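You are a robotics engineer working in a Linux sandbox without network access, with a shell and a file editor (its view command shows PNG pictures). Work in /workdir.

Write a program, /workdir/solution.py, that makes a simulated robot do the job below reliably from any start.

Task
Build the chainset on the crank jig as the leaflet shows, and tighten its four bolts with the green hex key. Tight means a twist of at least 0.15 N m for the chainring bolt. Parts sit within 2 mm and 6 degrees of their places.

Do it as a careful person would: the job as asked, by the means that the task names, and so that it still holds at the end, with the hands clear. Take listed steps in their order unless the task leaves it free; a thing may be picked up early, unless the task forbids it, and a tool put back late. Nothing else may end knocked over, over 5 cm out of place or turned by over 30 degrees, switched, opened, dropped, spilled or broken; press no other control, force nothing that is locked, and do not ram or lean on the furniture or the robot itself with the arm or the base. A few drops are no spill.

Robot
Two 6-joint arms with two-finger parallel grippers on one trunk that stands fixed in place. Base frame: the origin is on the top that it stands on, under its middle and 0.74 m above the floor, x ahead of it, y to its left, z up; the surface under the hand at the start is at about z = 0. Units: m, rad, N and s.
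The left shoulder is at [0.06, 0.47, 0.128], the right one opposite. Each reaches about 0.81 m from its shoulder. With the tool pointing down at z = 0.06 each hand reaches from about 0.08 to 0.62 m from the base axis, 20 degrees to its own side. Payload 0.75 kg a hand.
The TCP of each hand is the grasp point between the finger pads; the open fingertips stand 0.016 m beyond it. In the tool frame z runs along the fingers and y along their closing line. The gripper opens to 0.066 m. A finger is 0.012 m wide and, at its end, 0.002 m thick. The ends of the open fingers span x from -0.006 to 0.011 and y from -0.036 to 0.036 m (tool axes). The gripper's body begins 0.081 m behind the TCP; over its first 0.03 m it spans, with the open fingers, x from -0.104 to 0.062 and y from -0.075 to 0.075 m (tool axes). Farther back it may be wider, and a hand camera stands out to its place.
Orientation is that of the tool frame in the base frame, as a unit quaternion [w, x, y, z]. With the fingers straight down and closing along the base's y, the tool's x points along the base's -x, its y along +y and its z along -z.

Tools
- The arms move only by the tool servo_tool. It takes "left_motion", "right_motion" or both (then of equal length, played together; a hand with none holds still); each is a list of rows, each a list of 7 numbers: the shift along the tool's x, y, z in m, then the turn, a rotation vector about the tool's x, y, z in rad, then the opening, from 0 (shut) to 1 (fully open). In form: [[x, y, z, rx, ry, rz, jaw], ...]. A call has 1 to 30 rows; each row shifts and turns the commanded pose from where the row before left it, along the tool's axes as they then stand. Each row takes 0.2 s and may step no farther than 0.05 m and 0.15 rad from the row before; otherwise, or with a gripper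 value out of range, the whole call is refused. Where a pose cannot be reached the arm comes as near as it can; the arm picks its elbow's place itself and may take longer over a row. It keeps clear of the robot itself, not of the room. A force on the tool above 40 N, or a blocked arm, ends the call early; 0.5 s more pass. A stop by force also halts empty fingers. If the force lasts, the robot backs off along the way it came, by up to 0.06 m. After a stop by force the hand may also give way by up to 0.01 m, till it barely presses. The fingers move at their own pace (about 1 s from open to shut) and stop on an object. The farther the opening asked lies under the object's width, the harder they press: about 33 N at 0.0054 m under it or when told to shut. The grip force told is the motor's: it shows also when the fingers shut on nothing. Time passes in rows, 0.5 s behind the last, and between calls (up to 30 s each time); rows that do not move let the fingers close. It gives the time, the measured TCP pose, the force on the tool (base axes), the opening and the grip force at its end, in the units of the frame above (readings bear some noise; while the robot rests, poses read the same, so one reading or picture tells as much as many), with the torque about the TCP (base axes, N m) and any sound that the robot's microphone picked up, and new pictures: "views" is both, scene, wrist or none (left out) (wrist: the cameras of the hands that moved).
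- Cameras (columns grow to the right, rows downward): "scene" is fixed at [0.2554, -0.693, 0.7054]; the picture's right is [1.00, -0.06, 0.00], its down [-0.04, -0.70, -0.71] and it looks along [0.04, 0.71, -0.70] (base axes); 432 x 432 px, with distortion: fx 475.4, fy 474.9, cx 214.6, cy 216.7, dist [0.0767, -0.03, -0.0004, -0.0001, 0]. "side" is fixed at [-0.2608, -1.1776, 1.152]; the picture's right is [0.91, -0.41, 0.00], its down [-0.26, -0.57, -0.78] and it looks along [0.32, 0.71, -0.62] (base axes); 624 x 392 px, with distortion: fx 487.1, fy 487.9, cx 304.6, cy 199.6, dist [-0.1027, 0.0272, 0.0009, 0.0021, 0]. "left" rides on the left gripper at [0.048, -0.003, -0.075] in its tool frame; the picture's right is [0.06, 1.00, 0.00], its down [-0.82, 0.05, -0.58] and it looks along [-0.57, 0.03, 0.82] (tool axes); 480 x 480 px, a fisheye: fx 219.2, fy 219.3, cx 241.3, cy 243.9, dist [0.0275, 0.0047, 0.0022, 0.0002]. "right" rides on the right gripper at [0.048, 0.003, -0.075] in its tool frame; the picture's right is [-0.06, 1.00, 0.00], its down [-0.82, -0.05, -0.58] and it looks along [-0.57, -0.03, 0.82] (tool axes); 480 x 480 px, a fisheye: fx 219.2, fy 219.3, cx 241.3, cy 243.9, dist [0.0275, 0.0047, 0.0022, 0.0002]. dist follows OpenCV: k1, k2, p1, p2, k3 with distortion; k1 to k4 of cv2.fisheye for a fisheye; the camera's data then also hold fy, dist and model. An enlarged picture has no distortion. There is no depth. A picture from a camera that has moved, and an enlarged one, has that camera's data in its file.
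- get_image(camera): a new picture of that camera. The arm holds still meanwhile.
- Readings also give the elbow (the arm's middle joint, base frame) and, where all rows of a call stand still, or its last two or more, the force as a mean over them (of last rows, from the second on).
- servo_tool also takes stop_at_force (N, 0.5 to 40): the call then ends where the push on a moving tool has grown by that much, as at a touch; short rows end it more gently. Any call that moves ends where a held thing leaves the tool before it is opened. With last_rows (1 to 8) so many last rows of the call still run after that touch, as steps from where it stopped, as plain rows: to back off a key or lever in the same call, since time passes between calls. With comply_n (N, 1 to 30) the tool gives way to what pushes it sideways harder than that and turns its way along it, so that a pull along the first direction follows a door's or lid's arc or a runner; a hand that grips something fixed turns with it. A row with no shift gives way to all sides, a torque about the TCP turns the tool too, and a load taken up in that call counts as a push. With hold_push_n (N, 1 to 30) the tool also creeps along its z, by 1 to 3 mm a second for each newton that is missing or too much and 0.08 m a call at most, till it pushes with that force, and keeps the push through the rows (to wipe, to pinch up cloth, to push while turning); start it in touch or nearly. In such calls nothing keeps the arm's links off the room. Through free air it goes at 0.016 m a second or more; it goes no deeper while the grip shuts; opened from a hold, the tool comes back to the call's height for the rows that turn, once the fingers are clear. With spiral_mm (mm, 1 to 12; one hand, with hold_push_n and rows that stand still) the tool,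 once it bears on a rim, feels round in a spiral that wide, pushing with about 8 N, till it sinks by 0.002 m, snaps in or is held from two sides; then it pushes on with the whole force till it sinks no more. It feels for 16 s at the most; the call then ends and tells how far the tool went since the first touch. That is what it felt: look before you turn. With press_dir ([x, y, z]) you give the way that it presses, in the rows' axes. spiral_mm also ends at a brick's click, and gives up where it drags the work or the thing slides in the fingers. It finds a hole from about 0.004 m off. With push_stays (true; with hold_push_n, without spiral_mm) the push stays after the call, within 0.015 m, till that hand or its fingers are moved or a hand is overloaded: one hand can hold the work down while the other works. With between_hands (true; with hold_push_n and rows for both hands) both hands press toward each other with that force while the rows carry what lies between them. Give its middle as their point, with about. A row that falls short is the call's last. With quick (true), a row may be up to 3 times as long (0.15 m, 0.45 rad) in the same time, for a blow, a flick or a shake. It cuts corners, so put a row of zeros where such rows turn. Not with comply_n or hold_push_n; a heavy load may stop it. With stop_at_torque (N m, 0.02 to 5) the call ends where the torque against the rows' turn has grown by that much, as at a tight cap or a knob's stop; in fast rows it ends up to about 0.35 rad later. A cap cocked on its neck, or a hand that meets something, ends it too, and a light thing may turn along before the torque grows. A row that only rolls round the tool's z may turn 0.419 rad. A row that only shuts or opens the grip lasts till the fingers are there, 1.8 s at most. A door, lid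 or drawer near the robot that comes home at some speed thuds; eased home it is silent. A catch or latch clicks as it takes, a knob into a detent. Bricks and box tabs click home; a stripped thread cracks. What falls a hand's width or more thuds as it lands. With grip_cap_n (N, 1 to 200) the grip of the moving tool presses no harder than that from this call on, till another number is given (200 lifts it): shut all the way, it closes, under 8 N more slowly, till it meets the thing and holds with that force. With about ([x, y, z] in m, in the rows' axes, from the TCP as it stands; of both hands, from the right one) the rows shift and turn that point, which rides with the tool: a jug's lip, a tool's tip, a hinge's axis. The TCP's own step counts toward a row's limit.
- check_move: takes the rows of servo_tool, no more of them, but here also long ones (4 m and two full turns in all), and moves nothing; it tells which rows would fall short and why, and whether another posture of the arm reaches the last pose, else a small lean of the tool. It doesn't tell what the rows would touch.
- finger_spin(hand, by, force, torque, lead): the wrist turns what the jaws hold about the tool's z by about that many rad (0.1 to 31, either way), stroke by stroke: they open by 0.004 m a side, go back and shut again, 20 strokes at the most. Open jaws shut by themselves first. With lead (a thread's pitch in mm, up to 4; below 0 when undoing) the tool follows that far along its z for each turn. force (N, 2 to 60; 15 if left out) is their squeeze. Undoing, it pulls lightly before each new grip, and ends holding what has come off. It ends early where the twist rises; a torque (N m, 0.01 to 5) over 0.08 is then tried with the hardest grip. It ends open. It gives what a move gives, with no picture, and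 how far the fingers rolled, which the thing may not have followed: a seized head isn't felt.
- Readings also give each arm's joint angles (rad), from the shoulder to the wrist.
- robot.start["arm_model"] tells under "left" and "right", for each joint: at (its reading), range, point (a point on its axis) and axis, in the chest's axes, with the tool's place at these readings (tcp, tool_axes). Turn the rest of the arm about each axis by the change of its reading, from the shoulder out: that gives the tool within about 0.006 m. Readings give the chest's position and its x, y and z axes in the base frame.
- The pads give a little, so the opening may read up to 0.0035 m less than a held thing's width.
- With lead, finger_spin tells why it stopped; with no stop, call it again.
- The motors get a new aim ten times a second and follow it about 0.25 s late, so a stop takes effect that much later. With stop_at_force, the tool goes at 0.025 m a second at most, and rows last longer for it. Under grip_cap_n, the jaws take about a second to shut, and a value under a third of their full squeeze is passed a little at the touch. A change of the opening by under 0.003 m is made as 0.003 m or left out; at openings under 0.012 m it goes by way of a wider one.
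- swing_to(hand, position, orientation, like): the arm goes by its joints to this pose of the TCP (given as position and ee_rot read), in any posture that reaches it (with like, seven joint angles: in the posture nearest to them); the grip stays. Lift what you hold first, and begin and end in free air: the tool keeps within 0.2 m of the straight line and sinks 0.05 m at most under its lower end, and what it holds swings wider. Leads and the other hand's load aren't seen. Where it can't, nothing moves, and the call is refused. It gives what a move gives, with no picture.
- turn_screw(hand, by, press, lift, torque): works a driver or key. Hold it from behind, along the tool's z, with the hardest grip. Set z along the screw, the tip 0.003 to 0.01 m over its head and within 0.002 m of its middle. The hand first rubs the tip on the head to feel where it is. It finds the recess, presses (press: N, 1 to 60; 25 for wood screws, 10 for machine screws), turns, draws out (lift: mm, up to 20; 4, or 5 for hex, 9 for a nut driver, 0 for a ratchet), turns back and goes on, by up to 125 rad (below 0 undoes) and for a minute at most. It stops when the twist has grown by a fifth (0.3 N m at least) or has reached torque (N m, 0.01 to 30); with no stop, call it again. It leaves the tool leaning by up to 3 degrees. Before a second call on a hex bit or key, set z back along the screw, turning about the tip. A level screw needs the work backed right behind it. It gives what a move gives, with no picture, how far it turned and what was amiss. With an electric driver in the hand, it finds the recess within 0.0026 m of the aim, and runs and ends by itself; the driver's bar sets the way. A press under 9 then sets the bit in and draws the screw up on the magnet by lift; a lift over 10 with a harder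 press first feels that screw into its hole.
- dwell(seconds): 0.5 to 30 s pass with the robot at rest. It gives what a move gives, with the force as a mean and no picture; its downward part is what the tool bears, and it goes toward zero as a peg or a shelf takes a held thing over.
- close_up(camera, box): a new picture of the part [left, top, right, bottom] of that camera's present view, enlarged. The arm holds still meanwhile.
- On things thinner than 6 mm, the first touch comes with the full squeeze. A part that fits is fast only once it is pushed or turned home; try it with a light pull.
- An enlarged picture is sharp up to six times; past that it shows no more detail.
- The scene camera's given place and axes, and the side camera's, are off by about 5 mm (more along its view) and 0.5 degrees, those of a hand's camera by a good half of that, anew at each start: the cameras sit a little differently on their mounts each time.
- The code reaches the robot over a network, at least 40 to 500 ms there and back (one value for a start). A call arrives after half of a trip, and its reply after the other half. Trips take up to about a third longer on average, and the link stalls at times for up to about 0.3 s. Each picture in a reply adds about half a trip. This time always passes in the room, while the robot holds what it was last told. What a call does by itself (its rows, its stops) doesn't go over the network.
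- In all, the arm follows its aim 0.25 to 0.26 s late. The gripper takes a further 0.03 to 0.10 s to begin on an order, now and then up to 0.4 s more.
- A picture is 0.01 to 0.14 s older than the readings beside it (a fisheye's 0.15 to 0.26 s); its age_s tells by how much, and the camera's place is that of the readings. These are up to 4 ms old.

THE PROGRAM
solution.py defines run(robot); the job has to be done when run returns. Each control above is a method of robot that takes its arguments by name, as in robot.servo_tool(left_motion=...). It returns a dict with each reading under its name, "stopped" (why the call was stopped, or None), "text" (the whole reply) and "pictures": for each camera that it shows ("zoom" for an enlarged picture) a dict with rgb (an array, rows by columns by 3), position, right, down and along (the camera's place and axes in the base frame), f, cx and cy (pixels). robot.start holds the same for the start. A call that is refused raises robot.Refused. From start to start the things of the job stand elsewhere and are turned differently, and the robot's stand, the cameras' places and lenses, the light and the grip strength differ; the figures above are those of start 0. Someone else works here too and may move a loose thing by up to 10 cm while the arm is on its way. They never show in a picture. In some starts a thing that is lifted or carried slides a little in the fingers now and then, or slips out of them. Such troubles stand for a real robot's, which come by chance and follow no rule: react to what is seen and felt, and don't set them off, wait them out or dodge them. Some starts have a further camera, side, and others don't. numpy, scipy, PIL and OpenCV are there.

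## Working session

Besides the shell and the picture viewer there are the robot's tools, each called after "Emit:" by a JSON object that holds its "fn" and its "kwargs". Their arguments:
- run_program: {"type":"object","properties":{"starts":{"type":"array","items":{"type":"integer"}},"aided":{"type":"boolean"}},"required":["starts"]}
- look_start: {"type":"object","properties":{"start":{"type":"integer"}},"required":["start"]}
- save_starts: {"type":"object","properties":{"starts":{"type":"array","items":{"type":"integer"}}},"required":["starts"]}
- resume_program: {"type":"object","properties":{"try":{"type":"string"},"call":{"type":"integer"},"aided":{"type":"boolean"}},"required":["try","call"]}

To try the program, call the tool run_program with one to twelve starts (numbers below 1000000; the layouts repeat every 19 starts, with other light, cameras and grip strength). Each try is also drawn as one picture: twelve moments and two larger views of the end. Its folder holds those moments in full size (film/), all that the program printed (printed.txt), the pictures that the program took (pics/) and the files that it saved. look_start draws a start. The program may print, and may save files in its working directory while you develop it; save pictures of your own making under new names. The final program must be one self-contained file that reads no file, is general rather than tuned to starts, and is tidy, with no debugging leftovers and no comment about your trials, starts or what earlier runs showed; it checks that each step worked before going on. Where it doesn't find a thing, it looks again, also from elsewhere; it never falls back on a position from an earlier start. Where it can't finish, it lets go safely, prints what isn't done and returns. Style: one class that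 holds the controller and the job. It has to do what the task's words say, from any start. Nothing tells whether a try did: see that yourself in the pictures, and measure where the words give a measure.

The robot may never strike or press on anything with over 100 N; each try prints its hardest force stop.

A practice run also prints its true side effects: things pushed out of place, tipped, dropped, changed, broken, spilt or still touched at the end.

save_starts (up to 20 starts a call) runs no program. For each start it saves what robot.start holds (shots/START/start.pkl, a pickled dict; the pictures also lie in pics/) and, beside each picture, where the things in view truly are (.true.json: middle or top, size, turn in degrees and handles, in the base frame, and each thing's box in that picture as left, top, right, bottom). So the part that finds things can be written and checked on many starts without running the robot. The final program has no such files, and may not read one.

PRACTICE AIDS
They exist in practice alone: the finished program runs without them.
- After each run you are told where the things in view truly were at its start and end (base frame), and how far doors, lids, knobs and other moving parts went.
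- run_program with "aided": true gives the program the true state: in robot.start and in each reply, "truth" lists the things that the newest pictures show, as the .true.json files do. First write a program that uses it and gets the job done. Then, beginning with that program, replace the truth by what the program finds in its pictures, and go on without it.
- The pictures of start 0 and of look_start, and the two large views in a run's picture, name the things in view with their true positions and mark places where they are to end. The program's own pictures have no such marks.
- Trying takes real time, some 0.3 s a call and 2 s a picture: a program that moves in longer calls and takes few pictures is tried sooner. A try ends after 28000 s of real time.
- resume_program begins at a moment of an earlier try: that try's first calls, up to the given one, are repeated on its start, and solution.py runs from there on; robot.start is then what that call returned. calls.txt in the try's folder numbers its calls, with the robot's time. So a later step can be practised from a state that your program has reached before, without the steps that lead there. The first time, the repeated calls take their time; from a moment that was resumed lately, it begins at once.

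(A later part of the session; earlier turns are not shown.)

Emit:
{"fn": "run_program", "kwargs": {"starts": [3,4,10,14,15,18,19,22,25,27,28,33], "aided": true}}

```text
start 3: the program ran to its end; ended at 1842 s after 1006 calls; force stops 0; side effects: none; picture: runs/029_start3/film.png
truly, at the start (base frame, m): crank arm middle [0.377, 0.013, 0.037], turned -83.0 degrees; chain guard middle [0.316, 0.269, 0.028], turned -83.0 degrees; big chainring middle [0.379, -0.217, 0.026], turned -83.0 degrees; small chainring middle [0.156, 0.209, 0.026], turned -83.0 degrees; chainring spacer middle [0.24, -0.204, 0.023], turned -83.0 degrees; chainring spacer middle [0.244, -0.239, 0.023], turned -83.0 degrees; chainring spacer middle [0.248, -0.275, 0.023], turned -83.0 degrees; chainring spacer middle [0.252, -0.311, 0.023], turned -83.0 degrees; chainring bolt middle [0.392, -0.329, 0.018], turned 52.0 degrees; chainring bolt middle [0.14, -0.081, 0.018], turned 15.0 degrees; chainring bolt middle [0.211, -0.228, 0.018], turned 75.0 degrees; chainring bolt middle [0.206, -0.358, 0.018], turned 132.0 degrees; chainset board middle [0.278, -0.003, 0.024], turned -83.0 degrees; hex key middle [0.309, -0.346, 0.064], turned 7.0 degrees; chainset leaflet middle [0.56, -0.005, 0.133], turned -84.0 degrees; crank jig middle [0.208, -0.051, 0.032], turned -83.0 degrees
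truly, at the end (base frame, m): crank arm middle [0.206, -0.045, 0.055], turned -84.0 degrees; chain guard middle [0.198, 0.025, 0.057], turned -83.0 degrees; big chainring middle [0.198, 0.026, 0.062], turned -84.0 degrees; small chainring middle [0.198, 0.026, 0.07], turned -84.0 degrees; chainring spacer middle [0.221, 0.055, 0.066], turned -162.0 degrees; chainring spacer middle [0.168, 0.049, 0.066], turned -140.0 degrees; chainring spacer middle [0.227, 0.002, 0.066], turned -115.0 degrees; chainring spacer middle [0.174, -0.004, 0.066], turned -133.0 degrees; chainring bolt middle [0.174, -0.004, 0.071], turned -120.0 degrees; chainring bolt middle [0.221, 0.055, 0.071], turned -66.0 degrees; chainring bolt middle [0.168, 0.049, 0.071], turned -20.0 degrees; chainring bolt middle [0.227, 0.002, 0.071], turned -59.0 degrees; hex key middle [0.305, -0.345, 0.064], turned 7.0 degrees; scrap tray middle [0.452, -0.697, 0.013], turned -83.0 degrees; crank jig middle [0.206, -0.049, 0.032], turned -84.0 degrees; chainset leaflet middle [0.56, -0.005, 0.133], turned -84.0 degrees
The chainset is built and its four bolts are tight.
real 4623 cpu 164 mishaps 0

start 4: the program ran to its end; ended at 1993 s after 953 calls; force stops 0; side effects: none; picture: runs/029_start4/film.png
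truly, at the start (base frame, m): crank arm middle [0.454, -0.022, 0.037], turned -95.0 degrees; chain guard middle [0.445, 0.241, 0.028], turned -95.0 degrees; big chainring middle [0.411, -0.248, 0.026], turned -95.0 degrees; small chainring middle [0.276, 0.214, 0.026], turned -95.0 degrees; chainring spacer middle [0.276, -0.207, 0.023], turned -95.0 degrees; chainring spacer middle [0.274, -0.243, 0.023], turned -95.0 degrees; chainring spacer middle [0.271, -0.279, 0.023], turned -95.0 degrees; chainring spacer middle [0.268, -0.315, 0.023], turned -95.0 degrees; chainring bolt middle [0.183, -0.237, 0.018], turned 174.0 degrees; chainring bolt middle [0.276, -0.401, 0.007], turned -52.0 degrees; chainring bolt middle [0.234, -0.325, 0.018], turned 87.0 degrees; chainring bolt middle [0.323, -0.402, 0.007], turned 63.0 degrees; hex key middle [0.316, -0.361, 0.064], turned -5.0 degrees; crank jig middle [0.276, -0.052, 0.032], turned -95.0 degrees; chainset board middle [0.354, -0.018, 0.024], turned -95.0 degrees; chainset leaflet middle [0.636, -0.034, 0.133], turned -93.0 degrees
truly, at the end (base frame, m): crank arm middle [0.238, -0.033, 0.049], turned -128.0 degrees; chain guard middle [0.281, 0.022, 0.059], turned -128.0 degrees; big chainring middle [0.281, 0.022, 0.064], turned -128.0 degrees; small chainring middle [0.281, 0.022, 0.072], turned -128.0 degrees; chainring spacer middle [0.318, 0.026, 0.07], turned 147.0 degrees; chainring spacer middle [0.276, 0.059, 0.07], turned 156.0 degrees; chainring spacer middle [0.285, -0.016, 0.065], turned 169.0 degrees; chainring spacer middle [0.243, 0.017, 0.065], turned 175.0 degrees; chainring bolt middle [0.276, 0.059, 0.076], turned -118.0 degrees; chainring bolt middle [0.285, -0.016, 0.07], turned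 -123.0 degrees; chainring bolt middle [0.243, 0.017, 0.071], turned 158.0 degrees; chainring bolt middle [0.318, 0.026, 0.076], turned -109.0 degrees; hex key middle [0.419, 0.123, 0.02], turned 71.0 degrees; scrap tray middle [0.387, -0.733, 0.013], turned -95.0 degrees; crank jig middle [0.276, -0.051, 0.032], turned -95.0 degrees; chainset board middle [0.354, -0.018, 0.024], turned -95.0 degrees
Gave up, as the fingers missed key. Not done: tightening bolt2, tightening bolt3, tightening bolt1, putting the key back, checking the chainset
real 4375 cpu 177 mishaps 4

start 10: the program ran to its end; ended at 1539 s after 819 calls; force stops 0; side effects: none; picture: runs/029_start10/film.png
truly, at the start (base frame, m): crank arm middle [0.401, 0.035, 0.037], turned -93.0 degrees; chain guard middle [0.386, 0.298, 0.028], turned -93.0 degrees; big chainring middle [0.364, -0.192, 0.026], turned -93.0 degrees; small chainring middle [0.218, 0.267, 0.026], turned -93.0 degrees; chainring spacer middle [0.228, -0.154, 0.023], turned -93.0 degrees; chainring spacer middle [0.226, -0.19, 0.023], turned -93.0 degrees; chainring spacer middle [0.224, -0.226, 0.023], turned -93.0 degrees; chainring spacer middle [0.222, -0.262, 0.023], turned -93.0 degrees; chainring bolt middle [0.114, -0.337, 0.007], turned 72.0 degrees; chainring bolt middle [0.043, -0.32, 0.006], turned -129.0 degrees; chainring bolt middle [0.297, -0.085, 0.018], turned 102.0 degrees; chainring bolt middle [0.298, -0.048, 0.018], turned 131.0 degrees; hex key middle [0.272, -0.307, 0.064], turned -3.0 degrees; crank jig middle [0.224, 0.001, 0.032], turned -93.0 degrees; chainset board middle [0.301, 0.037, 0.024], turned -93.0 degrees; chainset leaflet middle [0.58, -0.017, 0.133],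 turned -94.0 degrees
truly, at the end (base frame, m): crank arm middle [0.224, 0.005, 0.055], turned -93.0 degrees; chain guard middle [0.228, 0.076, 0.058], turned -93.0 degrees; big chainring middle [0.228, 0.076, 0.063], turned 177.0 degrees; small chainring middle [0.229, 0.076, 0.071], turned -93.0 degrees; chainring spacer middle [0.257, 0.101, 0.067], turned 169.0 degrees; chainring spacer middle [0.203, 0.104, 0.067], turned 166.0 degrees; chainring spacer middle [0.254, 0.047, 0.067], turned -180.0 degrees; chainring spacer middle [0.2, 0.05, 0.067], turned -164.0 degrees; chainring bolt middle [0.051, -0.313, 0.006], turned -89.0 degrees; chainring bolt middle [0.2, 0.051, 0.071], turned -56.0 degrees; chainring bolt middle [0.254, 0.048, 0.072], turned -104.0 degrees; chainring bolt middle [0.203, 0.104, 0.072], turned 95.0 degrees; hex key middle [0.272, -0.307, 0.064], turned -3.0 degrees; scrap tray middle [0.352, -0.677, 0.013], turned -93.0 degrees; chainset board middle [0.301, 0.037, 0.024], turned -93.0 degrees; rusty bearing middle [0.331, -0.781, 0.024], turned 87.0 degrees
Gave up, as bolt1 cannot be found. Not done: starting bolt1, tightening bolt0, tightening bolt2, tightening bolt3, tightening bolt1, putting the key back, checking the chainset
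real 3014 cpu 273 mishaps 7

start 14: the program ran to its end; ended at 895 s after 489 calls; force stops 0; side effects: none; picture: runs/029_start14/film.png
truly, at the start (base frame, m): crank arm middle [0.456, 0.016, 0.037], turned -89.0 degrees; chain guard middle [0.422, 0.277, 0.028], turned -89.0 degrees; big chainring middle [0.435, -0.213, 0.026], turned -89.0 degrees; small chainring middle [0.257, 0.234, 0.026], turned -89.0 degrees; chainring spacer middle [0.298, -0.185, 0.023], turned -89.0 degrees; chainring spacer middle [0.298, -0.221, 0.023], turned -89.0 degrees; chainring spacer middle [0.299, -0.257, 0.023], turned -89.0 degrees; chainring spacer middle [0.299, -0.293, 0.023], turned -89.0 degrees; chainring bolt middle [0.327, 0.126, 0.018], turned -157.0 degrees; chainring bolt middle [0.156, -0.384, 0.006], turned 70.0 degrees; chainring bolt middle [0.354, 0.003, 0.018], turned -148.0 degrees; chainring bolt middle [0.336, -0.199, 0.018], turned 105.0 degrees; chainset board middle [0.356, 0.011, 0.024], turned -89.0 degrees; crank jig middle [0.282, -0.03, 0.032], turned -89.0 degrees; hex key middle [0.352, -0.334, 0.064], turned 1.0 degrees; chainset leaflet middle [0.642, 0.006, 0.133], turned -89.0 degrees
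truly, at the end (base frame, m): crank arm middle [0.28, -0.027, 0.055], turned -90.0 degrees; chain guard middle [0.279, 0.044, 0.058], turned -89.0 degrees; big chainring middle [0.279, 0.044, 0.063], turned -89.0 degrees; small chainring middle [0.279, 0.044, 0.071], turned -90.0 degrees; chainring spacer middle [0.306, 0.071, 0.067], turned 45.0 degrees; chainring spacer middle [0.252, 0.071, 0.067], turned 47.0 degrees; chainring spacer middle [0.306, 0.017, 0.067], turned 17.0 degrees; chainring spacer middle [0.252, 0.017, 0.067], turned 0.0 degrees; chainring bolt middle [0.357, 0.149, 0.018], turned 163.0 degrees; chainring bolt middle [0.156, -0.384, 0.006], turned 70.0 degrees; chainring bolt middle [0.306, 0.018, 0.072], turned -99.0 degrees; chainring bolt middle [0.252, 0.071, 0.072], turned -82.0 degrees; hex key middle [0.349, -0.335, 0.064], turned 1.0 degrees; scrap tray middle [0.458, -0.698, 0.013], turned -89.0 degrees; crank jig middle [0.28, -0.031, 0.032], turned -89.0 degrees; chainset board middle [0.355, 0.01, 0.024], turned -89.0 degrees
Gave up, as the right arm did not finish a move. Not done: starting bolt3, starting bolt1, tightening bolt0, tightening bolt2, tightening bolt3, tightening bolt1, putting the key back, checking the chainset
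real 1994 cpu 130 mishaps 4

start 15: the program ran to its end; ended at 1939 s after 1019 calls; force stops 0; side effects: none; picture: runs/029_start15/film.png
truly, at the start (base frame, m): crank arm middle [0.396, -0.003, 0.037], turned -87.0 degrees; chain guard middle [0.352, 0.256, 0.028], turned -87.0 degrees; big chainring middle [0.383, -0.233, 0.026], turned -87.0 degrees; small chainring middle [0.189, 0.207, 0.026], turned -87.0 degrees; chainring spacer middle [0.245, -0.211, 0.023], turned -87.0 degrees; chainring spacer middle [0.247, -0.246, 0.023], turned -87.0 degrees; chainring spacer middle [0.248, -0.282, 0.023], turned -87.0 degrees; chainring spacer middle [0.25, -0.318, 0.023], turned -87.0 degrees; chainring bolt middle [0.162, -0.185, 0.018], turned 55.0 degrees; chainring bolt middle [0.136, 0.063, 0.018], turned 23.0 degrees; chainring bolt middle [0.203, -0.23, 0.018], turned 39.0 degrees; chainring bolt middle [0.155, -0.128, 0.018], turned 64.0 degrees; hex key middle [0.304, -0.358, 0.064], turned 3.0 degrees; chainset board middle [0.296, -0.013, 0.024], turned -87.0 degrees; crank jig middle [0.224, -0.056, 0.032], turned -87.0 degrees; chainset leaflet middle [0.578, -0.008, 0.133], turned -89.0 degrees
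truly, at the end (base frame, m): crank arm middle [0.224, -0.052, 0.055], turned -87.0 degrees; chain guard middle [0.22, 0.019, 0.057], turned -87.0 degrees; big chainring middle [0.22, 0.019, 0.062], turned -87.0 degrees; small chainring middle [0.22, 0.019, 0.07], turned -87.0 degrees; chainring spacer middle [0.245, 0.047, 0.066], turned -161.0 degrees; chainring spacer middle [0.192, 0.044, 0.066], turned -141.0 degrees; chainring spacer middle [0.248, -0.006, 0.066], turned -121.0 degrees; chainring spacer middle [0.195, -0.009, 0.066], turned -135.0 degrees; chainring bolt middle [0.192, 0.044, 0.071], turned -70.0 degrees; chainring bolt middle [0.245, 0.047, 0.071], turned 31.0 degrees; chainring bolt middle [0.248, -0.006, 0.071], turned -54.0 degrees; chainring bolt middle [0.194, -0.009, 0.071], turned -174.0 degrees; hex key middle [0.302, -0.357, 0.064], turned 4.0 degrees; scrap tray middle [0.423, -0.717, 0.013], turned -87.0 degrees; crank jig middle [0.223, -0.056, 0.032], turned -87.0 degrees; chainset board middle [0.296, -0.012, 0.024], turned -87.0 degrees
The chainset is built and its four bolts are tight.
real 4890 cpu 169 mishaps 0

start 18: the program ran to its end; ended at 1652 s after 922 calls; force stops 0; side effects: none; picture: runs/029_start18/film.png
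truly, at the start (base frame, m): crank arm middle [0.428, 0.048, 0.037], turned -84.0 degrees; chain guard middle [0.37, 0.304, 0.028], turned -84.0 degrees; big chainring middle [0.428, -0.182, 0.026], turned -84.0 degrees; small chainring middle [0.209, 0.246, 0.026], turned -84.0 degrees; chainring spacer middle [0.288, -0.167, 0.023], turned -84.0 degrees; chainring spacer middle [0.292, -0.203, 0.023], turned -84.0 degrees; chainring spacer middle [0.296, -0.239, 0.023], turned -84.0 degrees; chainring spacer middle [0.3, -0.275, 0.023], turned -84.0 degrees; chainring bolt middle [0.265, -0.255, 0.018], turned -137.0 degrees; chainring bolt middle [0.355, 0.072, 0.018], turned 153.0 degrees; chainring bolt middle [0.356, -0.089, 0.018], turned -122.0 degrees; chainring bolt middle [0.179, 0.032, 0.018], turned 84.0 degrees; hex key middle [0.356, -0.311, 0.064], turned 6.0 degrees; crank jig middle [0.258, -0.015, 0.032], turned -84.0 degrees; chainset board middle [0.329, 0.033, 0.024], turned -84.0 degrees; chainset leaflet middle [0.605, 0.056, 0.133], turned -83.0 degrees
truly, at the end (base frame, m): crank arm middle [0.258, -0.012, 0.055], turned -84.0 degrees; chain guard middle [0.251, 0.059, 0.057], turned -84.0 degrees; big chainring middle [0.251, 0.058, 0.062], turned -84.0 degrees; small chainring middle [0.251, 0.059, 0.07], turned -84.0 degrees; chainring spacer middle [0.274, 0.088, 0.066], turned 52.0 degrees; chainring spacer middle [0.221, 0.083, 0.066], turned -168.0 degrees; chainring spacer middle [0.28, 0.035, 0.066], turned -158.0 degrees; chainring spacer middle [0.227, 0.03, 0.066], turned -163.0 degrees; chainring bolt middle [0.221, 0.083, 0.071], turned -71.0 degrees; chainring bolt middle [0.227, 0.029, 0.071], turned -36.0 degrees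; chainring bolt middle [0.28, 0.035, 0.071], turned -83.0 degrees; chainring bolt middle [0.275, 0.088, 0.071], turned 45.0 degrees; hex key middle [0.356, -0.311, 0.064], turned 7.0 degrees; scrap tray middle [0.495, -0.663, 0.013], turned -84.0 degrees; chainset leaflet middle [0.605, 0.056, 0.133], turned -83.0 degrees; chainset board middle [0.328, 0.033, 0.024], turned -84.0 degrees
The chainset is built and its four bolts are tight.
real 4084 cpu 166 mishaps 0

start 19: the program ran to its end; ended at 2110 s after 1223 calls; force stops 0; side effects: none; picture: runs/029_start19/film.png
truly, at the start (base frame, m): crank arm middle [0.458, 0.05, 0.037], turned -84.0 degrees; chain guard middle [0.402, 0.306, 0.028], turned -84.0 degrees; big chainring middle [0.457, -0.181, 0.026], turned -84.0 degrees; small chainring middle [0.241, 0.249, 0.026], turned -84.0 degrees; chainring spacer middle [0.318, -0.165, 0.023], turned -84.0 degrees; chainring spacer middle [0.322, -0.201, 0.023], turned -84.0 degrees; chainring spacer middle [0.325, -0.236, 0.023], turned -84.0 degrees; chainring spacer middle [0.329, -0.272, 0.023], turned -84.0 degrees; chainring bolt middle [0.212, -0.196, 0.006], turned -174.0 degrees; chainring bolt middle [0.4, -0.004, 0.018], turned 112.0 degrees; chainring bolt middle [0.285, -0.167, 0.018], turned 81.0 degrees; chainring bolt middle [0.413, -0.339, 0.006], turned -126.0 degrees; hex key middle [0.385, -0.309, 0.064], turned 6.0 degrees; crank jig middle [0.289, -0.012, 0.032], turned -84.0 degrees; chainset board middle [0.359, 0.036, 0.024], turned -84.0 degrees; chainset leaflet middle [0.642, 0.051, 0.133], turned -83.0 degrees
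truly, at the end (base frame, m): crank arm middle [0.289, -0.009, 0.055], turned -84.0 degrees; chain guard middle [0.282, 0.062, 0.057], turned -85.0 degrees; big chainring middle [0.282, 0.062, 0.062], turned -84.0 degrees; small chainring middle [0.282, 0.062, 0.07], turned -84.0 degrees; chainring spacer middle [0.306, 0.092, 0.066], turned 60.0 degrees; chainring spacer middle [0.253, 0.086, 0.066], turned 179.0 degrees; chainring spacer middle [0.311, 0.038, 0.066], turned -163.0 degrees; chainring spacer middle [0.258, 0.033, 0.066], turned 7.0 degrees; chainring bolt middle [0.258, 0.033, 0.071], turned 42.0 degrees; chainring bolt middle [0.311, 0.038, 0.071], turned -65.0 degrees; chainring bolt middle [0.253, 0.086, 0.071], turned -63.0 degrees; chainring bolt middle [0.306, 0.091, 0.071], turned -155.0 degrees; hex key middle [0.386, -0.309, 0.064], turned 5.0 degrees; scrap tray middle [0.522, -0.661, 0.013], turned -84.0 degrees; chainset board middle [0.36, 0.035, 0.024], turned -84.0 degrees; chainset leaflet middle [0.642, 0.051, 0.133], turned -83.0 degrees
The chainset is built and its four bolts are tight.
real 5435 cpu 216 mishaps 0

start 22: the program ran to its end; ended at 3632 s after 2255 calls; force stops 0; side effects: none; picture: runs/029_start22/film.png
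truly, at the start (base frame, m): crank arm middle [0.377, 0.013, 0.037], turned -83.0 degrees; chain guard middle [0.316, 0.269, 0.028], turned -83.0 degrees; big chainring middle [0.379, -0.217, 0.026], turned -83.0 degrees; small chainring middle [0.156, 0.209, 0.026], turned -83.0 degrees; chainring spacer middle [0.24, -0.204, 0.023], turned -83.0 degrees; chainring spacer middle [0.244, -0.239, 0.023], turned -83.0 degrees; chainring spacer middle [0.248, -0.275, 0.023], turned -83.0 degrees; chainring spacer middle [0.252, -0.311, 0.023], turned -83.0 degrees; chainring bolt middle [0.392, -0.329, 0.018], turned 52.0 degrees; chainring bolt middle [0.14, -0.081, 0.018], turned 15.0 degrees; chainring bolt middle [0.211, -0.228, 0.018], turned 75.0 degrees; chainring bolt middle [0.206, -0.358, 0.018], turned 132.0 degrees; hex key middle [0.309, -0.346, 0.064], turned 7.0 degrees; chainset board middle [0.278, -0.003, 0.024], turned -83.0 degrees; chainset leaflet middle [0.56, -0.005, 0.133], turned -84.0 degrees; crank jig middle [0.208, -0.051, 0.032], turned -83.0 degrees
truly, at the end (base frame, m): crank arm middle [0.212, -0.049, 0.055], turned -92.0 degrees; chain guard middle [0.214, 0.022, 0.057], turned -92.0 degrees; big chainring middle [0.214, 0.022, 0.062], turned -92.0 degrees; small chainring middle [0.214, 0.022, 0.07], turned -91.0 degrees; chainring spacer middle [0.241, 0.048, 0.066], turned -171.0 degrees; chainring spacer middle [0.188, 0.05, 0.066], turned -146.0 degrees; chainring spacer middle [0.24, -0.005, 0.066], turned -122.0 degrees; chainring spacer middle [0.186, -0.004, 0.066], turned -142.0 degrees; chainring bolt middle [0.186, -0.004, 0.071], turned -42.0 degrees; chainring bolt middle [0.241, 0.048, 0.072], turned -108.0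 degrees; chainring bolt middle [0.24, -0.006, 0.071], turned -127.0 degrees; chainring bolt middle [0.188, 0.05, 0.071], turned -112.0 degrees; hex key middle [0.331, 0.079, 0.064], turned 124.0 degrees; scrap tray middle [0.452, -0.697, 0.013], turned -83.0 degrees; crank jig middle [0.211, -0.053, 0.032], turned -92.0 degrees; chainset leaflet middle [0.56, -0.005, 0.133], turned -84.0 degrees
Gave up, as it took too many tries. Not done: tightening bolt0, tightening bolt2, tightening bolt3, tightening bolt1, putting the key back, checking the chainset
real 6905 cpu 272 mishaps 3

start 25: the program ran to its end; ended at 1681 s after 929 calls; force stops 0; side effects: none; picture: runs/029_start25/film.png
truly, at the start (base frame, m): crank arm middle [0.462, 0.057, 0.037], turned -84.0 degrees; chain guard middle [0.406, 0.314, 0.028], turned -84.0 degrees; big chainring middle [0.461, -0.173, 0.026], turned -84.0 degrees; small chainring middle [0.245, 0.257, 0.026], turned -84.0 degrees; chainring spacer middle [0.322, -0.157, 0.023], turned -84.0 degrees; chainring spacer middle [0.325, -0.193, 0.023], turned -84.0 degrees; chainring spacer middle [0.329, -0.229, 0.023], turned -84.0 degrees; chainring spacer middle [0.333, -0.265, 0.023], turned -84.0 degrees; chainring bolt middle [0.461, -0.07, 0.018], turned -173.0 degrees; chainring bolt middle [0.215, -0.051, 0.018], turned -135.0 degrees; chainring bolt middle [0.379, -0.342, 0.007], turned 169.0 degrees; chainring bolt middle [0.313, -0.296, 0.018], turned 80.0 degrees; crank jig middle [0.293, -0.005, 0.032], turned -84.0 degrees; hex key middle [0.389, -0.301, 0.064], turned 6.0 degrees; chainset board middle [0.363, 0.043, 0.024], turned -84.0 degrees; chainset leaflet middle [0.642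, 0.072, 0.133], turned -84.0 degrees
truly, at the end (base frame, m): crank arm middle [0.293, 0.0, 0.055], turned -85.0 degrees; chain guard middle [0.286, 0.071, 0.057], turned -85.0 degrees; big chainring middle [0.286, 0.07, 0.062], turned -85.0 degrees; small chainring middle [0.286, 0.071, 0.07], turned -85.0 degrees; chainring spacer middle [0.31, 0.1, 0.066], turned 61.0 degrees; chainring spacer middle [0.257, 0.095, 0.066], turned 173.0 degrees; chainring spacer middle [0.315, 0.046, 0.066], turned -167.0 degrees; chainring spacer middle [0.262, 0.041, 0.066], turned -168.0 degrees; chainring bolt middle [0.316, 0.046, 0.071], turned -17.0 degrees; chainring bolt middle [0.311, 0.1, 0.071], turned -6.0 degrees; chainring bolt middle [0.257, 0.095, 0.071], turned -101.0 degrees; chainring bolt middle [0.262, 0.041, 0.071], turned -41.0 degrees; hex key middle [0.389, -0.302, 0.064], turned 5.0 degrees; scrap tray middle [0.526, -0.654, 0.013], turned -84.0 degrees; chainset board middle [0.363, 0.043, 0.024], turned -84.0 degrees; chainset leaflet middle [0.642, 0.072, 0.133], turned -84.0 degrees
The chainset is built and its four bolts are tight.
real 4216 cpu 159 mishaps 0

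start 27: the program ran to its end; ended at 1789 s after 1061 calls; force stops 0; side effects: none; picture: runs/029_start27/film.png
truly, at the start (base frame, m): crank arm middle [0.431, 0.018, 0.037], turned -91.0 degrees; chain guard middle [0.405, 0.279, 0.028], turned -91.0 degrees; big chainring middle [0.402, -0.211, 0.026], turned -91.0 degrees; small chainring middle [0.239, 0.242, 0.026], turned -91.0 degrees; chainring spacer middle [0.266, -0.178, 0.023], turned -91.0 degrees; chainring spacer middle [0.265, -0.214, 0.023], turned -91.0 degrees; chainring spacer middle [0.264, -0.25, 0.023], turned -91.0 degrees; chainring spacer middle [0.264, -0.286, 0.023], turned -91.0 degrees; chainring bolt middle [0.289, -0.365, 0.007], turned -14.0 degrees; chainring bolt middle [0.211, -0.331, 0.018], turned 136.0 degrees; chainring bolt middle [0.179, -0.074, 0.018], turned 166.0 degrees; chainring bolt middle [0.156, -0.194, 0.007], turned -124.0 degrees; hex key middle [0.315, -0.329, 0.064], turned -1.0 degrees; chainset board middle [0.331, 0.016, 0.024], turned -91.0 degrees; crank jig middle [0.255, -0.023, 0.032], turned -91.0 degrees; chainset leaflet middle [0.608, 0.023, 0.133], turned -90.0 degrees
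truly, at the end (base frame, m): crank arm middle [0.252, -0.021, 0.055], turned -92.0 degrees; chain guard middle [0.254, 0.05, 0.057], turned -92.0 degrees; big chainring middle [0.254, 0.05, 0.062], turned -92.0 degrees; small chainring middle [0.254, 0.05, 0.07], turned -91.0 degrees; chainring spacer middle [0.281, 0.076, 0.066], turned 171.0 degrees; chainring spacer middle [0.228, 0.078, 0.066], turned -170.0 degrees; chainring spacer middle [0.28, 0.023, 0.066], turned -148.0 degrees; chainring spacer middle [0.227, 0.024, 0.066], turned -162.0 degrees; chainring bolt middle [0.226, 0.024, 0.071], turned -127.0 degrees; chainring bolt middle [0.28, 0.023, 0.071], turned -95.0 degrees; chainring bolt middle [0.282, 0.076, 0.071], turned -44.0 degrees; chainring bolt middle [0.228, 0.078, 0.071], turned -121.0 degrees; hex key middle [0.31, -0.331, 0.064], turned -1.0 degrees; scrap tray middle [0.409, -0.696, 0.013], turned -91.0 degrees; chainset board middle [0.328, 0.014, 0.024], turned -91.0 degrees; crank jig middle [0.252, -0.024, 0.032], turned -92.0 degrees
The chainset is built and its four bolts are tight.
real 4708 cpu 178 mishaps 0

start 28: the program ran to its end; ended at 1798 s after 985 calls; force stops 0; side effects: none; picture: runs/029_start28/film.png
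truly, at the start (base frame, m): crank arm middle [0.457, 0.134, 0.037], turned -85.0 degrees; chain guard middle [0.403, 0.391, 0.028], turned -85.0 degrees; big chainring middle [0.454, -0.097, 0.026], turned -85.0 degrees; small chainring middle [0.242, 0.335, 0.026], turned -85.0 degrees; chainring spacer middle [0.315, -0.08, 0.023], turned -85.0 degrees; chainring spacer middle [0.318, -0.116, 0.023], turned -85.0 degrees; chainring spacer middle [0.322, -0.151, 0.023], turned -85.0 degrees; chainring spacer middle [0.325, -0.187, 0.023], turned -85.0 degrees; chainring bolt middle [0.398, 0.154, 0.018], turned -99.0 degrees; chainring bolt middle [0.181, 0.147, 0.007], turned -102.0 degrees; chainring bolt middle [0.208, 0.07, 0.018], turned -179.0 degrees; chainring bolt middle [0.204, -0.181, 0.006], turned -162.0 degrees; crank jig middle [0.287, 0.073, 0.032], turned -85.0 degrees; hex key middle [0.381, -0.224, 0.064], turned 5.0 degrees; chainset board middle [0.358, 0.12, 0.024], turned -85.0 degrees; chainset leaflet middle [0.637, 0.222, 0.133], turned -84.0 degrees
truly, at the end (base frame, m): crank arm middle [0.287, 0.077, 0.055], turned -85.0 degrees; chain guard middle [0.281, 0.148, 0.057], turned -85.0 degrees; big chainring middle [0.281, 0.148, 0.062], turned 5.0 degrees; small chainring middle [0.281, 0.148, 0.07], turned -85.0 degrees; chainring spacer middle [0.305, 0.177, 0.066], turned 52.0 degrees; chainring spacer middle [0.252, 0.172, 0.066], turned 85.0 degrees; chainring spacer middle [0.309, 0.124, 0.066], turned 81.0 degrees; chainring spacer middle [0.257, 0.119, 0.066], turned 149.0 degrees; chainring bolt middle [0.251, 0.172, 0.071], turned 138.0 degrees; chainring bolt middle [0.305, 0.177, 0.071], turned 50.0 degrees;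 chainring bolt middle [0.256, 0.119, 0.071], turned 140.0 degrees; chainring bolt middle [0.31, 0.124, 0.071], turned 135.0 degrees; hex key middle [0.38, -0.225, 0.064], turned 5.0 degrees; chainset leaflet middle [0.637, 0.222, 0.133], turned -84.0 degrees; scrap tray middle [0.515, -0.578, 0.013], turned -85.0 degrees; chainset board middle [0.358, 0.12, 0.024], turned -85.0 degrees
The chainset is built and its four bolts are tight.
real 4346 cpu 173 mishaps 0

start 33: the program ran to its end; ended at 2276 s after 1152 calls; force stops 0; side effects: none; picture: runs/029_start33/film.png
truly, at the start (base frame, m): crank arm middle [0.456, 0.016, 0.037], turned -89.0 degrees; chain guard middle [0.422, 0.277, 0.028], turned -89.0 degrees; big chainring middle [0.435, -0.213, 0.026], turned -89.0 degrees; small chainring middle [0.257, 0.234, 0.026], turned -89.0 degrees; chainring spacer middle [0.298, -0.185, 0.023], turned -89.0 degrees; chainring spacer middle [0.298, -0.221, 0.023], turned -89.0 degrees; chainring spacer middle [0.299, -0.257, 0.023], turned -89.0 degrees; chainring spacer middle [0.299, -0.293, 0.023], turned -89.0 degrees; chainring bolt middle [0.327, 0.126, 0.018], turned -157.0 degrees; chainring bolt middle [0.156, -0.384, 0.006], turned 70.0 degrees; chainring bolt middle [0.354, 0.003, 0.018], turned -148.0 degrees; chainring bolt middle [0.336, -0.199, 0.018], turned 105.0 degrees; hex key middle [0.352, -0.334, 0.064], turned 1.0 degrees; crank jig middle [0.282, -0.03, 0.032], turned -89.0 degrees; chainset board middle [0.356, 0.011, 0.024], turned -89.0 degrees; chainset leaflet middle [0.642, 0.006, 0.133], turned -89.0 degrees
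truly, at the end (base frame, m): crank arm middle [0.282, -0.026, 0.055], turned -89.0 degrees; chain guard middle [0.281, 0.044, 0.057], turned -89.0 degrees; big chainring middle [0.281, 0.044, 0.062], turned -89.0 degrees; small chainring middle [0.282, 0.045, 0.07], turned -89.0 degrees; chainring spacer middle [0.308, 0.072, 0.066], turned 53.0 degrees; chainring spacer middle [0.254, 0.071, 0.066], turned 57.0 degrees; chainring spacer middle [0.308, 0.018, 0.066], turned 25.0 degrees; chainring spacer middle [0.255, 0.017, 0.066], turned 9.0 degrees; chainring bolt middle [0.308, 0.072, 0.071], turned -159.0 degrees; chainring bolt middle [0.254, 0.017, 0.071], turned -82.0 degrees; chainring bolt middle [0.308, 0.018, 0.071], turned -88.0 degrees; chainring bolt middle [0.254, 0.071, 0.071], turned -43.0 degrees; hex key middle [0.35, -0.335, 0.064], turned 0.0 degrees; scrap tray middle [0.458, -0.698, 0.013], turned -89.0 degrees; crank jig middle [0.282, -0.03, 0.032], turned -89.0 degrees; chainset board middle [0.356, 0.011, 0.024], turned -89.0 degrees
The chainset is built and its four bolts are tight.
real 5235 cpu 248 mishaps 2
```

```bash
cd /workdir; for s in 4 10 14 22 33; do echo "== $s"; grep -n "MISHAP\|HALT" runs/029_start$s/trace.txt | cut -c1-170; done; cat tools/tr.sh; grep -n "CHECKPOINT" runs/029_start4/trace.txt | tail -4
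```

```text
== 4
1736:[835 1729s]   MISHAP the fingers missed key in hand_over
1785:[871 1805s]   MISHAP the fingers missed key in hand_over
1834:[907 1880s]   MISHAP the fingers missed key in hand_over
1883:[943 1957s]   MISHAP the fingers missed key in hand_over
== 10
434:[122 216s]    HALT servo_tool stopped in row 4 (right hand): the held thing left the tool; the commanded pose is now the measured one play<steer<steer<travel<approach
435:[122 216s]    MISHAP the right arm did not finish a move in travel
483:[143 247s]    HALT servo_tool stopped in row 11 (right hand): the held thing left the tool; the commanded pose is now the measured one play<steer<steer<travel<approac
484:[143 247s]    MISHAP the right arm did not finish a move in travel
1282:[568 996s]   MISHAP bolt1 is no longer where it was in take
1592:[629 1107s]  MISHAP bolt1 cannot be found in start_bolt
1899:[694 1255s]  MISHAP bolt1 cannot be found in start_bolt
2167:[755 1394s]  MISHAP bolt1 cannot be found in start_bolt
2468:[818 1532s]  MISHAP bolt1 cannot be found in start_bolt
== 14
1279:[476 871s]    MISHAP the right arm did not finish a move in travel
1285:[480 878s]    MISHAP the right arm did not finish a move in travel
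1291:[484 884s]    MISHAP the right arm did not finish a move in travel
1297:[488 890s]    MISHAP the right arm did not finish a move in travel
== 22
2048:[1164 2004s]  MISHAP the key sticks in tighten
2198:[1295 2178s]  MISHAP the key sticks in tighten
2348:[1426 2352s]  MISHAP the key sticks in tighten
== 33
946:[310 626s]   MISHAP bolt0 is no longer where it was in take
1303:[486 1002s]    MISHAP the right arm did not finish a move in travel
#!/bin/sh
# tr.sh RUN from to [exclude-regex]: trace between call numbers
awk -v a=$2 -v b=$3 '{n=substr($1,2)+0; if (n>=a && n<=b) print}' /workdir/runs/$1/trace.txt | grep -v "take_bearings\|~match [0-9]* measure \|${4:-@@@@}" | sed 's/  */ /g; s/(cpu [0-9.]*)//; s/ -> None//; s/ [0-9]*s\]/]/' | cut -c1-170
1277:[546 1146s] CHECKPOINT 16 starting bolt1
1425:[626 1328s] CHECKPOINT 17 tightening bolt0
1605:[753 1570s] CHECKPOINT 18 tightening bolt2
1884:[943 1957s] CHECKPOINT 19 tightening bolt3
```

View /workdir/runs/029_start4/film.png

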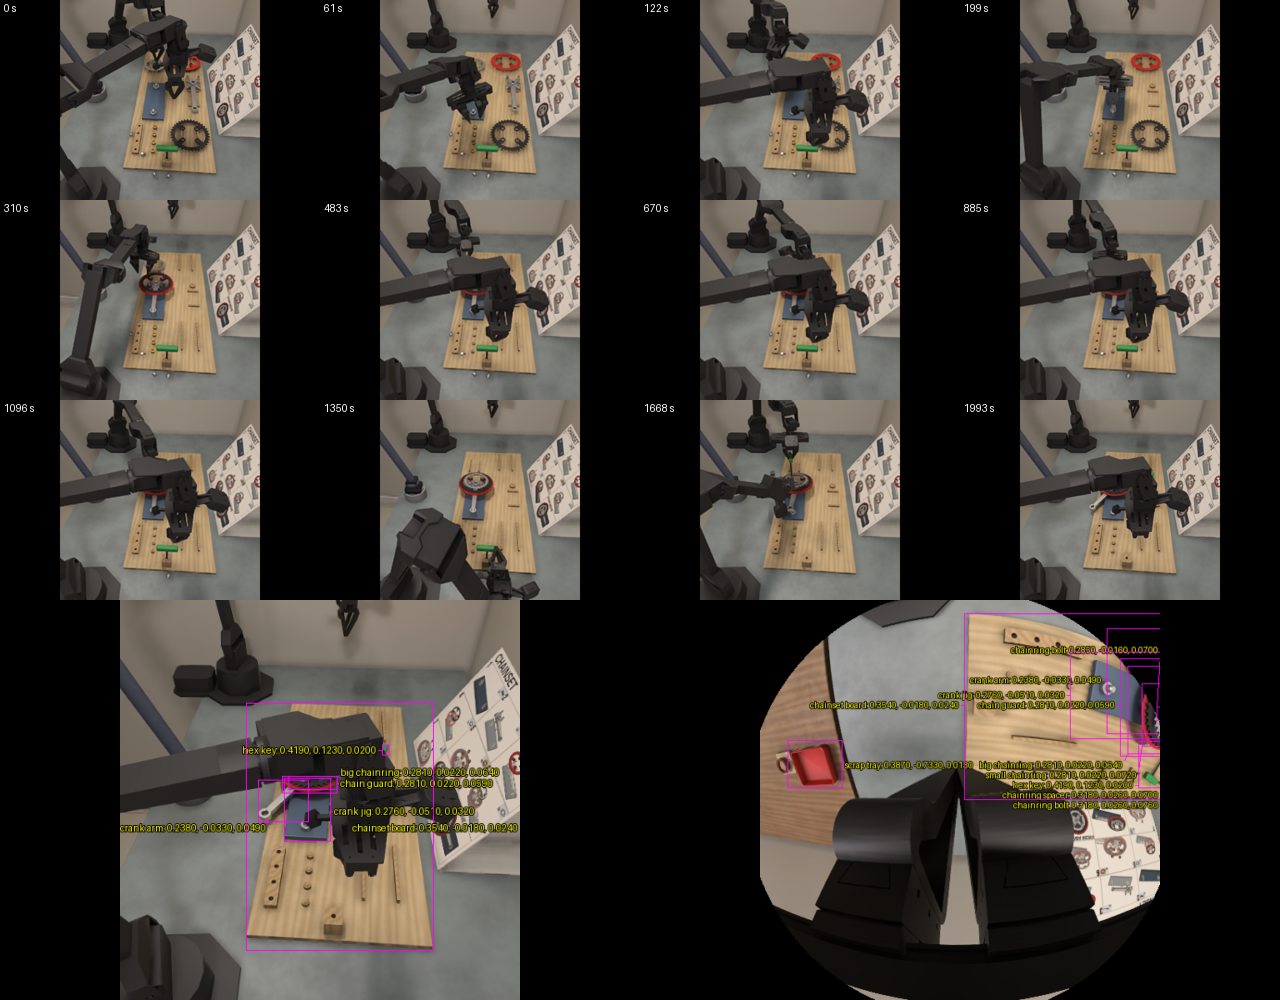

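```bash
cd /workdir && tools/tr.sh 029_start4 700 836 "~match\| measure " | cut -c1-150 | awk 'NR<140'
```

```text
[700] twist 0.30 torque 0.01 roll 2.87 <-8.2 -46.5 175.0 y52 t179.5>
[701] twist -0.04 torque -0.01 roll 2.84 <-8.1 -46.6 175.1 y54 t179.4>
[702] twist -0.04 torque -0.01 roll 2.80 <-8.1 -46.6 174.9 y56 t179.5>
[703] twist -0.04 torque -0.02 roll 2.76 <-8.2 -46.5 174.9 y58 t179.4>
[704] twist -0.04 torque -0.01 roll 2.72 <-8.3 -46.1 174.7 y61 t179.4>
[705] twist -0.04 torque 0.02 roll 2.68 <-8.4 -46.1 174.7 y63 t179.4>
[706] twist -0.04 torque -0.03 roll 2.63 <-8.5 -45.9 174.7 y66 t179.5>
[707] twist 0.06 torque 0.04 roll 2.69 <-8.4 -46.0 174.8 y63 t179.5>
[711] =tighten False
[711] >tighten bolt0
[712] travel left <-7.5 -48.4 205.9 y178 t180.0> 
[712] stand_by right True [155.06 -67.92 125.98]
[713] check_height right bolt0 -> (-0.05 0.98) 
[716] grip right key [ 0.53 0.84 99.78 127.56 126.79 -0.49]
[716] check_load left <-8.1 -48.1 80.2 y0 t0.0> -> <-13.2 -51.0 108.6 y88 t0.6> 
[719] grip right key [ -0.46 0.53 98.96 127.56 126.59 -0.09]
[719] check_load left <-8.1 -48.1 80.2 y0 t0.0> -> <-9.3 -49.2 99.8 y174 t0.7> 
[722] grip right key [ -0.45 0.58 98.86 127.55 126.7 -0.01]
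[722] check_load left <-8.1 -48.1 80.2 y0 t0.0> -> <-6.0 -47.8 101.4 y-105 t0.4> 
[725] grip right key [ -0.41 0.58 98.81 127.51 126.79 0.02]
[725] check_load left <-8.1 -48.1 80.2 y0 t0.0> -> <-4.6 -45.1 89.9 y-105 t1.1> 
[725] >thread left <-8.1 -48.1 80.2 y-105 t0.2> 2 0.60
[727] settle left True 2 [-0.11 0.3 3.87]
[729] sink left 2 [1.44 3.2 4.16] F (4.50 -5.50 11.10)
[732] grip right key [ -0.09 0.54 98.53 127.54 126.94 -0.25]
[732] check_load left <-8.1 -48.1 80.2 y-105 t0.2> True -> <-6.8 -48.7 81.1 y-105 t1.1> 
[735] grip right key [ 0.78 0.44 98.69 -127.34 -126.69 0.77]
[735] check_load left <-8.1 -48.1 80.2 y-105 t0.2> True -> <-7.1 -48.8 76.7 y-105 t0.7> 
[735] =thread True
[736] sink left 1 [ 1.2 -0.27 2.67] F (4.50 -3.40 12.40)
[737] twist 0.30 torque -0.03 roll -1.94 <-7.2 -49.0 174.9 y-33 t179.6>
[738] twist 0.30 torque -0.01 roll -1.64 <-7.1 -49.3 174.8 y-50 t179.5>
[739] twist 0.30 torque 0.04 roll -1.35 <-6.9 -49.5 174.7 y-67 t179.7>
[740] twist 0.30 torque 0.08 roll -1.05 <-6.5 -49.7 174.7 y-84 t179.8>
[741] twist 0.30 torque 0.29 roll -0.76 <-6.7 -49.8 174.7 y-101 t179.7>
[742] twist 0.10 torque 0.32 roll -0.67 <-6.9 -49.7 174.7 y-106 t179.7>
[743] twist 0.10 torque 0.44 roll -0.57 <-7.2 -49.7 174.6 y-111 t179.7>
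[744] twist 0.10 torque 0.47 roll -0.48 <-7.0 -49.3 174.4 y-117 t179.6>
[745] twist 0.10 torque 0.57 roll -0.39 <-7.3 -49.1 174.5 y-122 t179.6>
[746] twist -0.15 torque -0.01 roll -0.49 <-6.9 -48.9 174.3 y-116 t179.6>
[747] twist -0.04 torque -0.07 roll -0.53 <-6.4 -48.5 174.3 y-114 t179.4>
[748] twist -0.04 torque -0.15 roll -0.56 <-6.5 -48.4 174.2 y-112 t179.4>
[749] twist 0.06 torque 0.00 roll -0.52 <-7.0 -47.8 174.3 y-114 t179.6>
[753] =tighten True
[753] CHECKPOINT 18 tightening bolt2
[753] >tighten bolt2
[754] travel left <-61.1 -102.4 204.7 y176 t180.0> 
[755] travel right <58.8 -169.7 127.0 y-157 t119.8> 
[755] stand_by right True [161.47 -46.55 127.24]
[756] check_height right bolt2 -> (0.49 0.33) 
[759] grip right key [ 1.25 0.47 99.43 -126.97 -126.41 1.22]
[759] check_load left <-61.9 -101.9 80.7 y0 t0.0> -> <-63.3 -101.8 104.0 y87 t1.4> 
[762] grip right key [ 1.6 0.53 100.25 -126.68 -126.7 1.23]
[762] check_load left <-61.9 -101.9 80.7 y0 t0.0> -> <-62.5 -101.4 101.0 y172 t0.8> 
[765] grip right key [ 1.47 0.4 100.01 -126.77 -126.72 1.15]
[765] check_load left <-61.9 -101.9 80.7 y0 t0.0> -> <-63.8 -103.5 99.1 y-108 t0.8> 
[768] grip right key [ 1.49 0.39 89.13 126.85 127.66 -0.34]
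[768] check_load left <-61.9 -101.9 80.7 y0 t0.0> -> <-62.2 -100.7 98.7 y-108 t0.6> 
[768] >thread left <-61.9 -101.9 80.7 y-108 t0.2> 2 0.60
[773] settle left False 5 [0.42 0.4 5.81]
[775] sink left 2 [ 0.1 -1.62 8.76] F (-3.50 6.80 11.50)
[778] grip right key [ 5.27 1.82 90.86 -121.98 -128.48 6.52]
[778] check_load left <-61.9 -101.9 80.7 y-108 t0.2> True -> <-55.8 -103.3 84.5 y-111 t6.0> 
[779] =thread False
[779] =tighten False
[779] >tighten bolt2
[781] travel left <-56.7 -104.0 196.6 y176 t180.0> 
[781] stand_by right True [162.3 -44.88 128.33]
[782] check_height right bolt2 -> (0.60 -0.11) 
[785] grip right key [ 2.34 1.94 90.77 -123.03 -129.6 4.58]
[785] check_load left <-61.9 -101.9 80.8 y0 t0.0> -> <-58.6 -102.0 104.0 y83 t3.7> 
[788] grip right key [ -1.15 1.43 89.05 123.82 129.59 -0.66]
[788] check_load left <-61.9 -101.9 80.8 y0 t0.0> -> <-60.5 -97.7 103.0 y170 t1.1> 
[791] grip right key [ -1.19 1.2 88.15 123.9 129.65 -0.41]
[791] check_load left <-61.9 -101.9 80.8 y0 t0.0> -> <-60.5 -101.4 99.0 y-110 t0.6> 
[794] grip right key [ -0.1 0.98 79.28 124.13 129.25 -0.26]
[794] check_load left <-61.9 -101.9 80.8 y0 t0.0> -> <-59.9 -101.3 100.8 y-110 t0.3> 
[794] >thread left <-61.9 -101.9 80.8 y-110 t0.8> 2 0.60
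[799] settle left False 5 [ 2.3 -0.91 18.04]
[800] sink left 1 [ 1.4 -1.89 21.95] F (-4.40 6.30 22.00)
[803] grip right key [ -2.8 1.54 80.18 124.33 127.15 0.71]
[803] check_load left <-61.9 -101.9 80.8 y-110 t0.8> True -> <-57.9 -103.4 94.0 y-109 t0.3> 
[804] =thread False
[804] =tighten False
[804] >tighten bolt2
[806] travel left <-64.8 -103.2 186.0 y176 t180.0> 
[806] stand_by right True [161.6 -46.27 128.23]
[807] check_height right bolt2 -> (-0.99 1.59) 
[810] grip right key [ -6.08 2.78 79.9 122.95 125.79 2.38]
[810] check_load left <-61.9 -101.9 79.2 y0 t0.0> -> <-59.8 -100.3 102.3 y85 t4.1> 
[813] grip right key [ -8.42 2.51 78.82 122.24 124.87 4.53]
[813] check_load left <-61.9 -101.9 79.2 y0 t0.0> -> <-61.3 -100.7 98.9 y171 t5.7> 
[816] grip right key [ -8.49 2.06 77.02 122.16 124.84 4.62]
[816] check_load left <-61.9 -101.9 79.2 y0 t0.0> -> <-62.2 -101.9 99.2 y-109 t6.4> 
[819] grip right key [ -8.68 2.06 75.99 121.98 124.66 4.69]
[819] check_load left <-61.9 -101.9 79.2 y0 t0.0> -> <-60.1 -102.1 100.1 y-109 t4.9> 
[819] >hand_over left
[820] travel right <381.6 8.6 240.5 y-86 t179.8> 
[822] travel left <-139.9 50.6 176.5 y96 t173.7> 
[823] check_load left <-140.0 50.0 100.0 y4 t0.0> -> <-137.0 52.1 97.5 y4 t0.3> 
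[824] travel right <-38.6 88.2 191.5 y-176 t90.2> 
[834] settle right False 4 [ 4.52 7.66 -1.58]
[835] jaw right 0 -> 0.00 F 20.50
[835] MISHAP the fingers missed key in hand_over
[835] >recover
```

```bash
cd /workdir && export OMP_NUM_THREADS=1; cat tools/tt.py; python3 tools/tt.py 029_start4 "crank arm" 750 836 | head -40;  python3 tools/tt.py 029_start4 "key" 750 836 | head -40
```

```text
# tt.py RUN word from to: true places (board frame) when they change
exec(open('/workdir/tools/rep.py').read())
L=load(sys.argv[1]); seen=set()
for l in L:
    if l['kind']=='close_up':
        T=true_of(l,sys.argv[2])
        if int(sys.argv[3])<=l['n']<=int(sys.argv[4]):
            new=['(%.0f %.0f %.0f y%.0f t%s)'%(*p,y,t) for p,y,t in T]; out=[x for x in new if x not in seen]; seen|=set(new)
            if out: print(l['n'],*out)
750 (38 -75 55 y0 t1)
752 (37 -75 55 y0 t0)
777 (37 -75 56 y0 t1)
802 (35 -79 62 y-3 t7)
803 (35 -80 62 y-3 t7)
807 (35 -80 61 y-3 t6)
750 (-7 -47 126 y-114 t1)
752 (-7 -47 138 y-114 t1)
756 (-61 -102 155 y177 t1)
758 (-61 -103 155 y177 t1)
761 (-62 -101 153 y-97 t1)
764 (-64 -104 151 y-17 t1)
767 (-62 -101 140 y-17 t2)
777 (-61 -103 127 y-17 t1)
782 (-56 -104 145 y177 t1)
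784 (-55 -104 146 y177 t1)
787 (-60 -100 144 y-97 t1)
790 (-59 -103 139 y-17 t1)
793 (-60 -103 132 y-17 t1)
802 (-61 -105 130 y-17 t4)
803 (-61 -104 130 y-17 t4)
807 (-62 -101 134 y177 t6)
809 (-61 -103 137 y177 t6)
812 (-61 -106 132 y-97 t6)
815 (-58 -103 130 y-17 t6)
818 (-58 -104 130 y-17 t6)
823 (-138 50 127 y96 t2)
```

```bash
cd /workdir && export OMP_NUM_THREADS=1; cat tools/ov.py; grep "~match \(759\|762\|765\|768\|785\|791\|794\) measure_grip" runs/029_start4/trace.txt | sed 's/  */ /g'; python3 tools/ov.py 029_start4 759 765 768 785 791 794
```

```text
exec(open('/workdir/tools/rep.py').read())
def things(slim,opening=20):
    out=[]
    for n,p,o in slim:
        if n=='hand': out.append(Record(name=n,shape=finger_shade(o or opening).shape,pose=p))
        elif n=='fingers': out.append(Record(name=n,shape=finger_outline(opening).shape,pose=p))
        else: out.append(piece(n,p))
    return out
def show(L,n,scale=2,raw=False):
    l=[l for l in L if l['kind']=='close_up' and l['n']==n][0]; v=pic_view(l); side=l['kw']['camera']
    op=state(l)[1].opening
    im=cv2.resize(v.rgb,None,fx=scale,fy=scale,interpolation=cv2.INTER_CUBIC)
    im=(255*(im/max(60,np.percentile(im,99.5))).clip(0,1)**.8).astype(np.uint8)
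    if not raw:
      for m,c in zip([m for m in L if m['kind']=='match' and m['n']==n],[(0,255,0),(255,255,0),(0,255,255),(255,0,255)]*9):
        im=overlay(v,shifted(things(m['pieces'],op),m['m']['motion']),things(m['screens'],op),scale,c,im)
    return label(im,f"{n} {side} {l['by'][6:]}")
if __name__=='__main__':
    L=load(sys.argv[1]); ns=sys.argv[2:]; sc=1.5 if len(ns)<=4 else 1
    ims=[show(L,int(n.rstrip('r')),sc,n.endswith('r')) for n in ns]
    sheet(ims,min(len(ns),2) if len(ns)<=4 else 3 if len(ns) in (5,6,9) else 4)
[759 1578s] ~match 759 measure_grip key score 0.92 n 144 strain 0.99 [-1.13 0.08 1.01 -0.06 1.34 0.66]
[759 1578s] ~match 759 measure_grip key score 0.92 n 145 strain 0.90 [-2.12 -0.12 1.36 -0.28 2.39 1.17]
[762 1584s] ~match 762 measure_grip key score 0.79 n 147 strain 2.42 [ 0.4 -0.16 1.88 -1.96 -0.45 1.31]
[762 1584s] ~match 762 measure_grip key score 0.81 n 148 strain 2.30 [ 0.53 -0.95 3.55 -4.05 -0.79 0.45]
[765 1589s] ~match 765 measure_grip key score 0.86 n 141 strain 1.18 [ 0.78 -0.31 -0.38 -0.11 -1.11 -0.65]
[765 1589s] ~match 765 measure_grip key score 0.87 n 143 strain 1.35 [ 3.61 -0.44 0.03 -0.17 -3.26 -1.29]
[768 1593s] ~match 768 measure_grip key score 0.61 n 145 strain 0.99 [ 0.67 -0.27 -0.71 -0.18 -0.53 -0.23]
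[768 1593s] ~match 768 measure_grip key score 0.75 n 133 strain 3.32 [ 1.55 -0.29 -10.81 -0.18 -0.93 0.31]
[785 1626s] ~match 785 measure_grip key score 0.78 n 144 strain 1.03 [-0.14 0.02 -0.5 0.16 -3.35 0.17]
[785 1626s] ~match 785 measure_grip key score 0.78 n 145 strain 0.43 [ 0.53 0.18 -0.05 0.31 -4.04 0.25]
[791 1637s] ~match 791 measure_grip key score 0.77 n 141 strain 2.03 [ 0.75 -0.03 -2.29 0.24 0.11 -0.35]
[791 1637s] ~match 791 measure_grip key score 0.77 n 139 strain 1.38 [ 1.29 -0.06 -4.35 0.24 0.33 -0.3 ]
[794 1640s] ~match 794 measure_grip key score 0.65 n 141 strain 2.90 [ 0.99 -0.19 -3.1 -0.01 -0.99 -0.47]
[794 1640s] ~match 794 measure_grip key score 0.76 n 135 strain 2.76 [ 1.52 -0.29 -8.95 -0.04 -0.09 -0.4 ]
```

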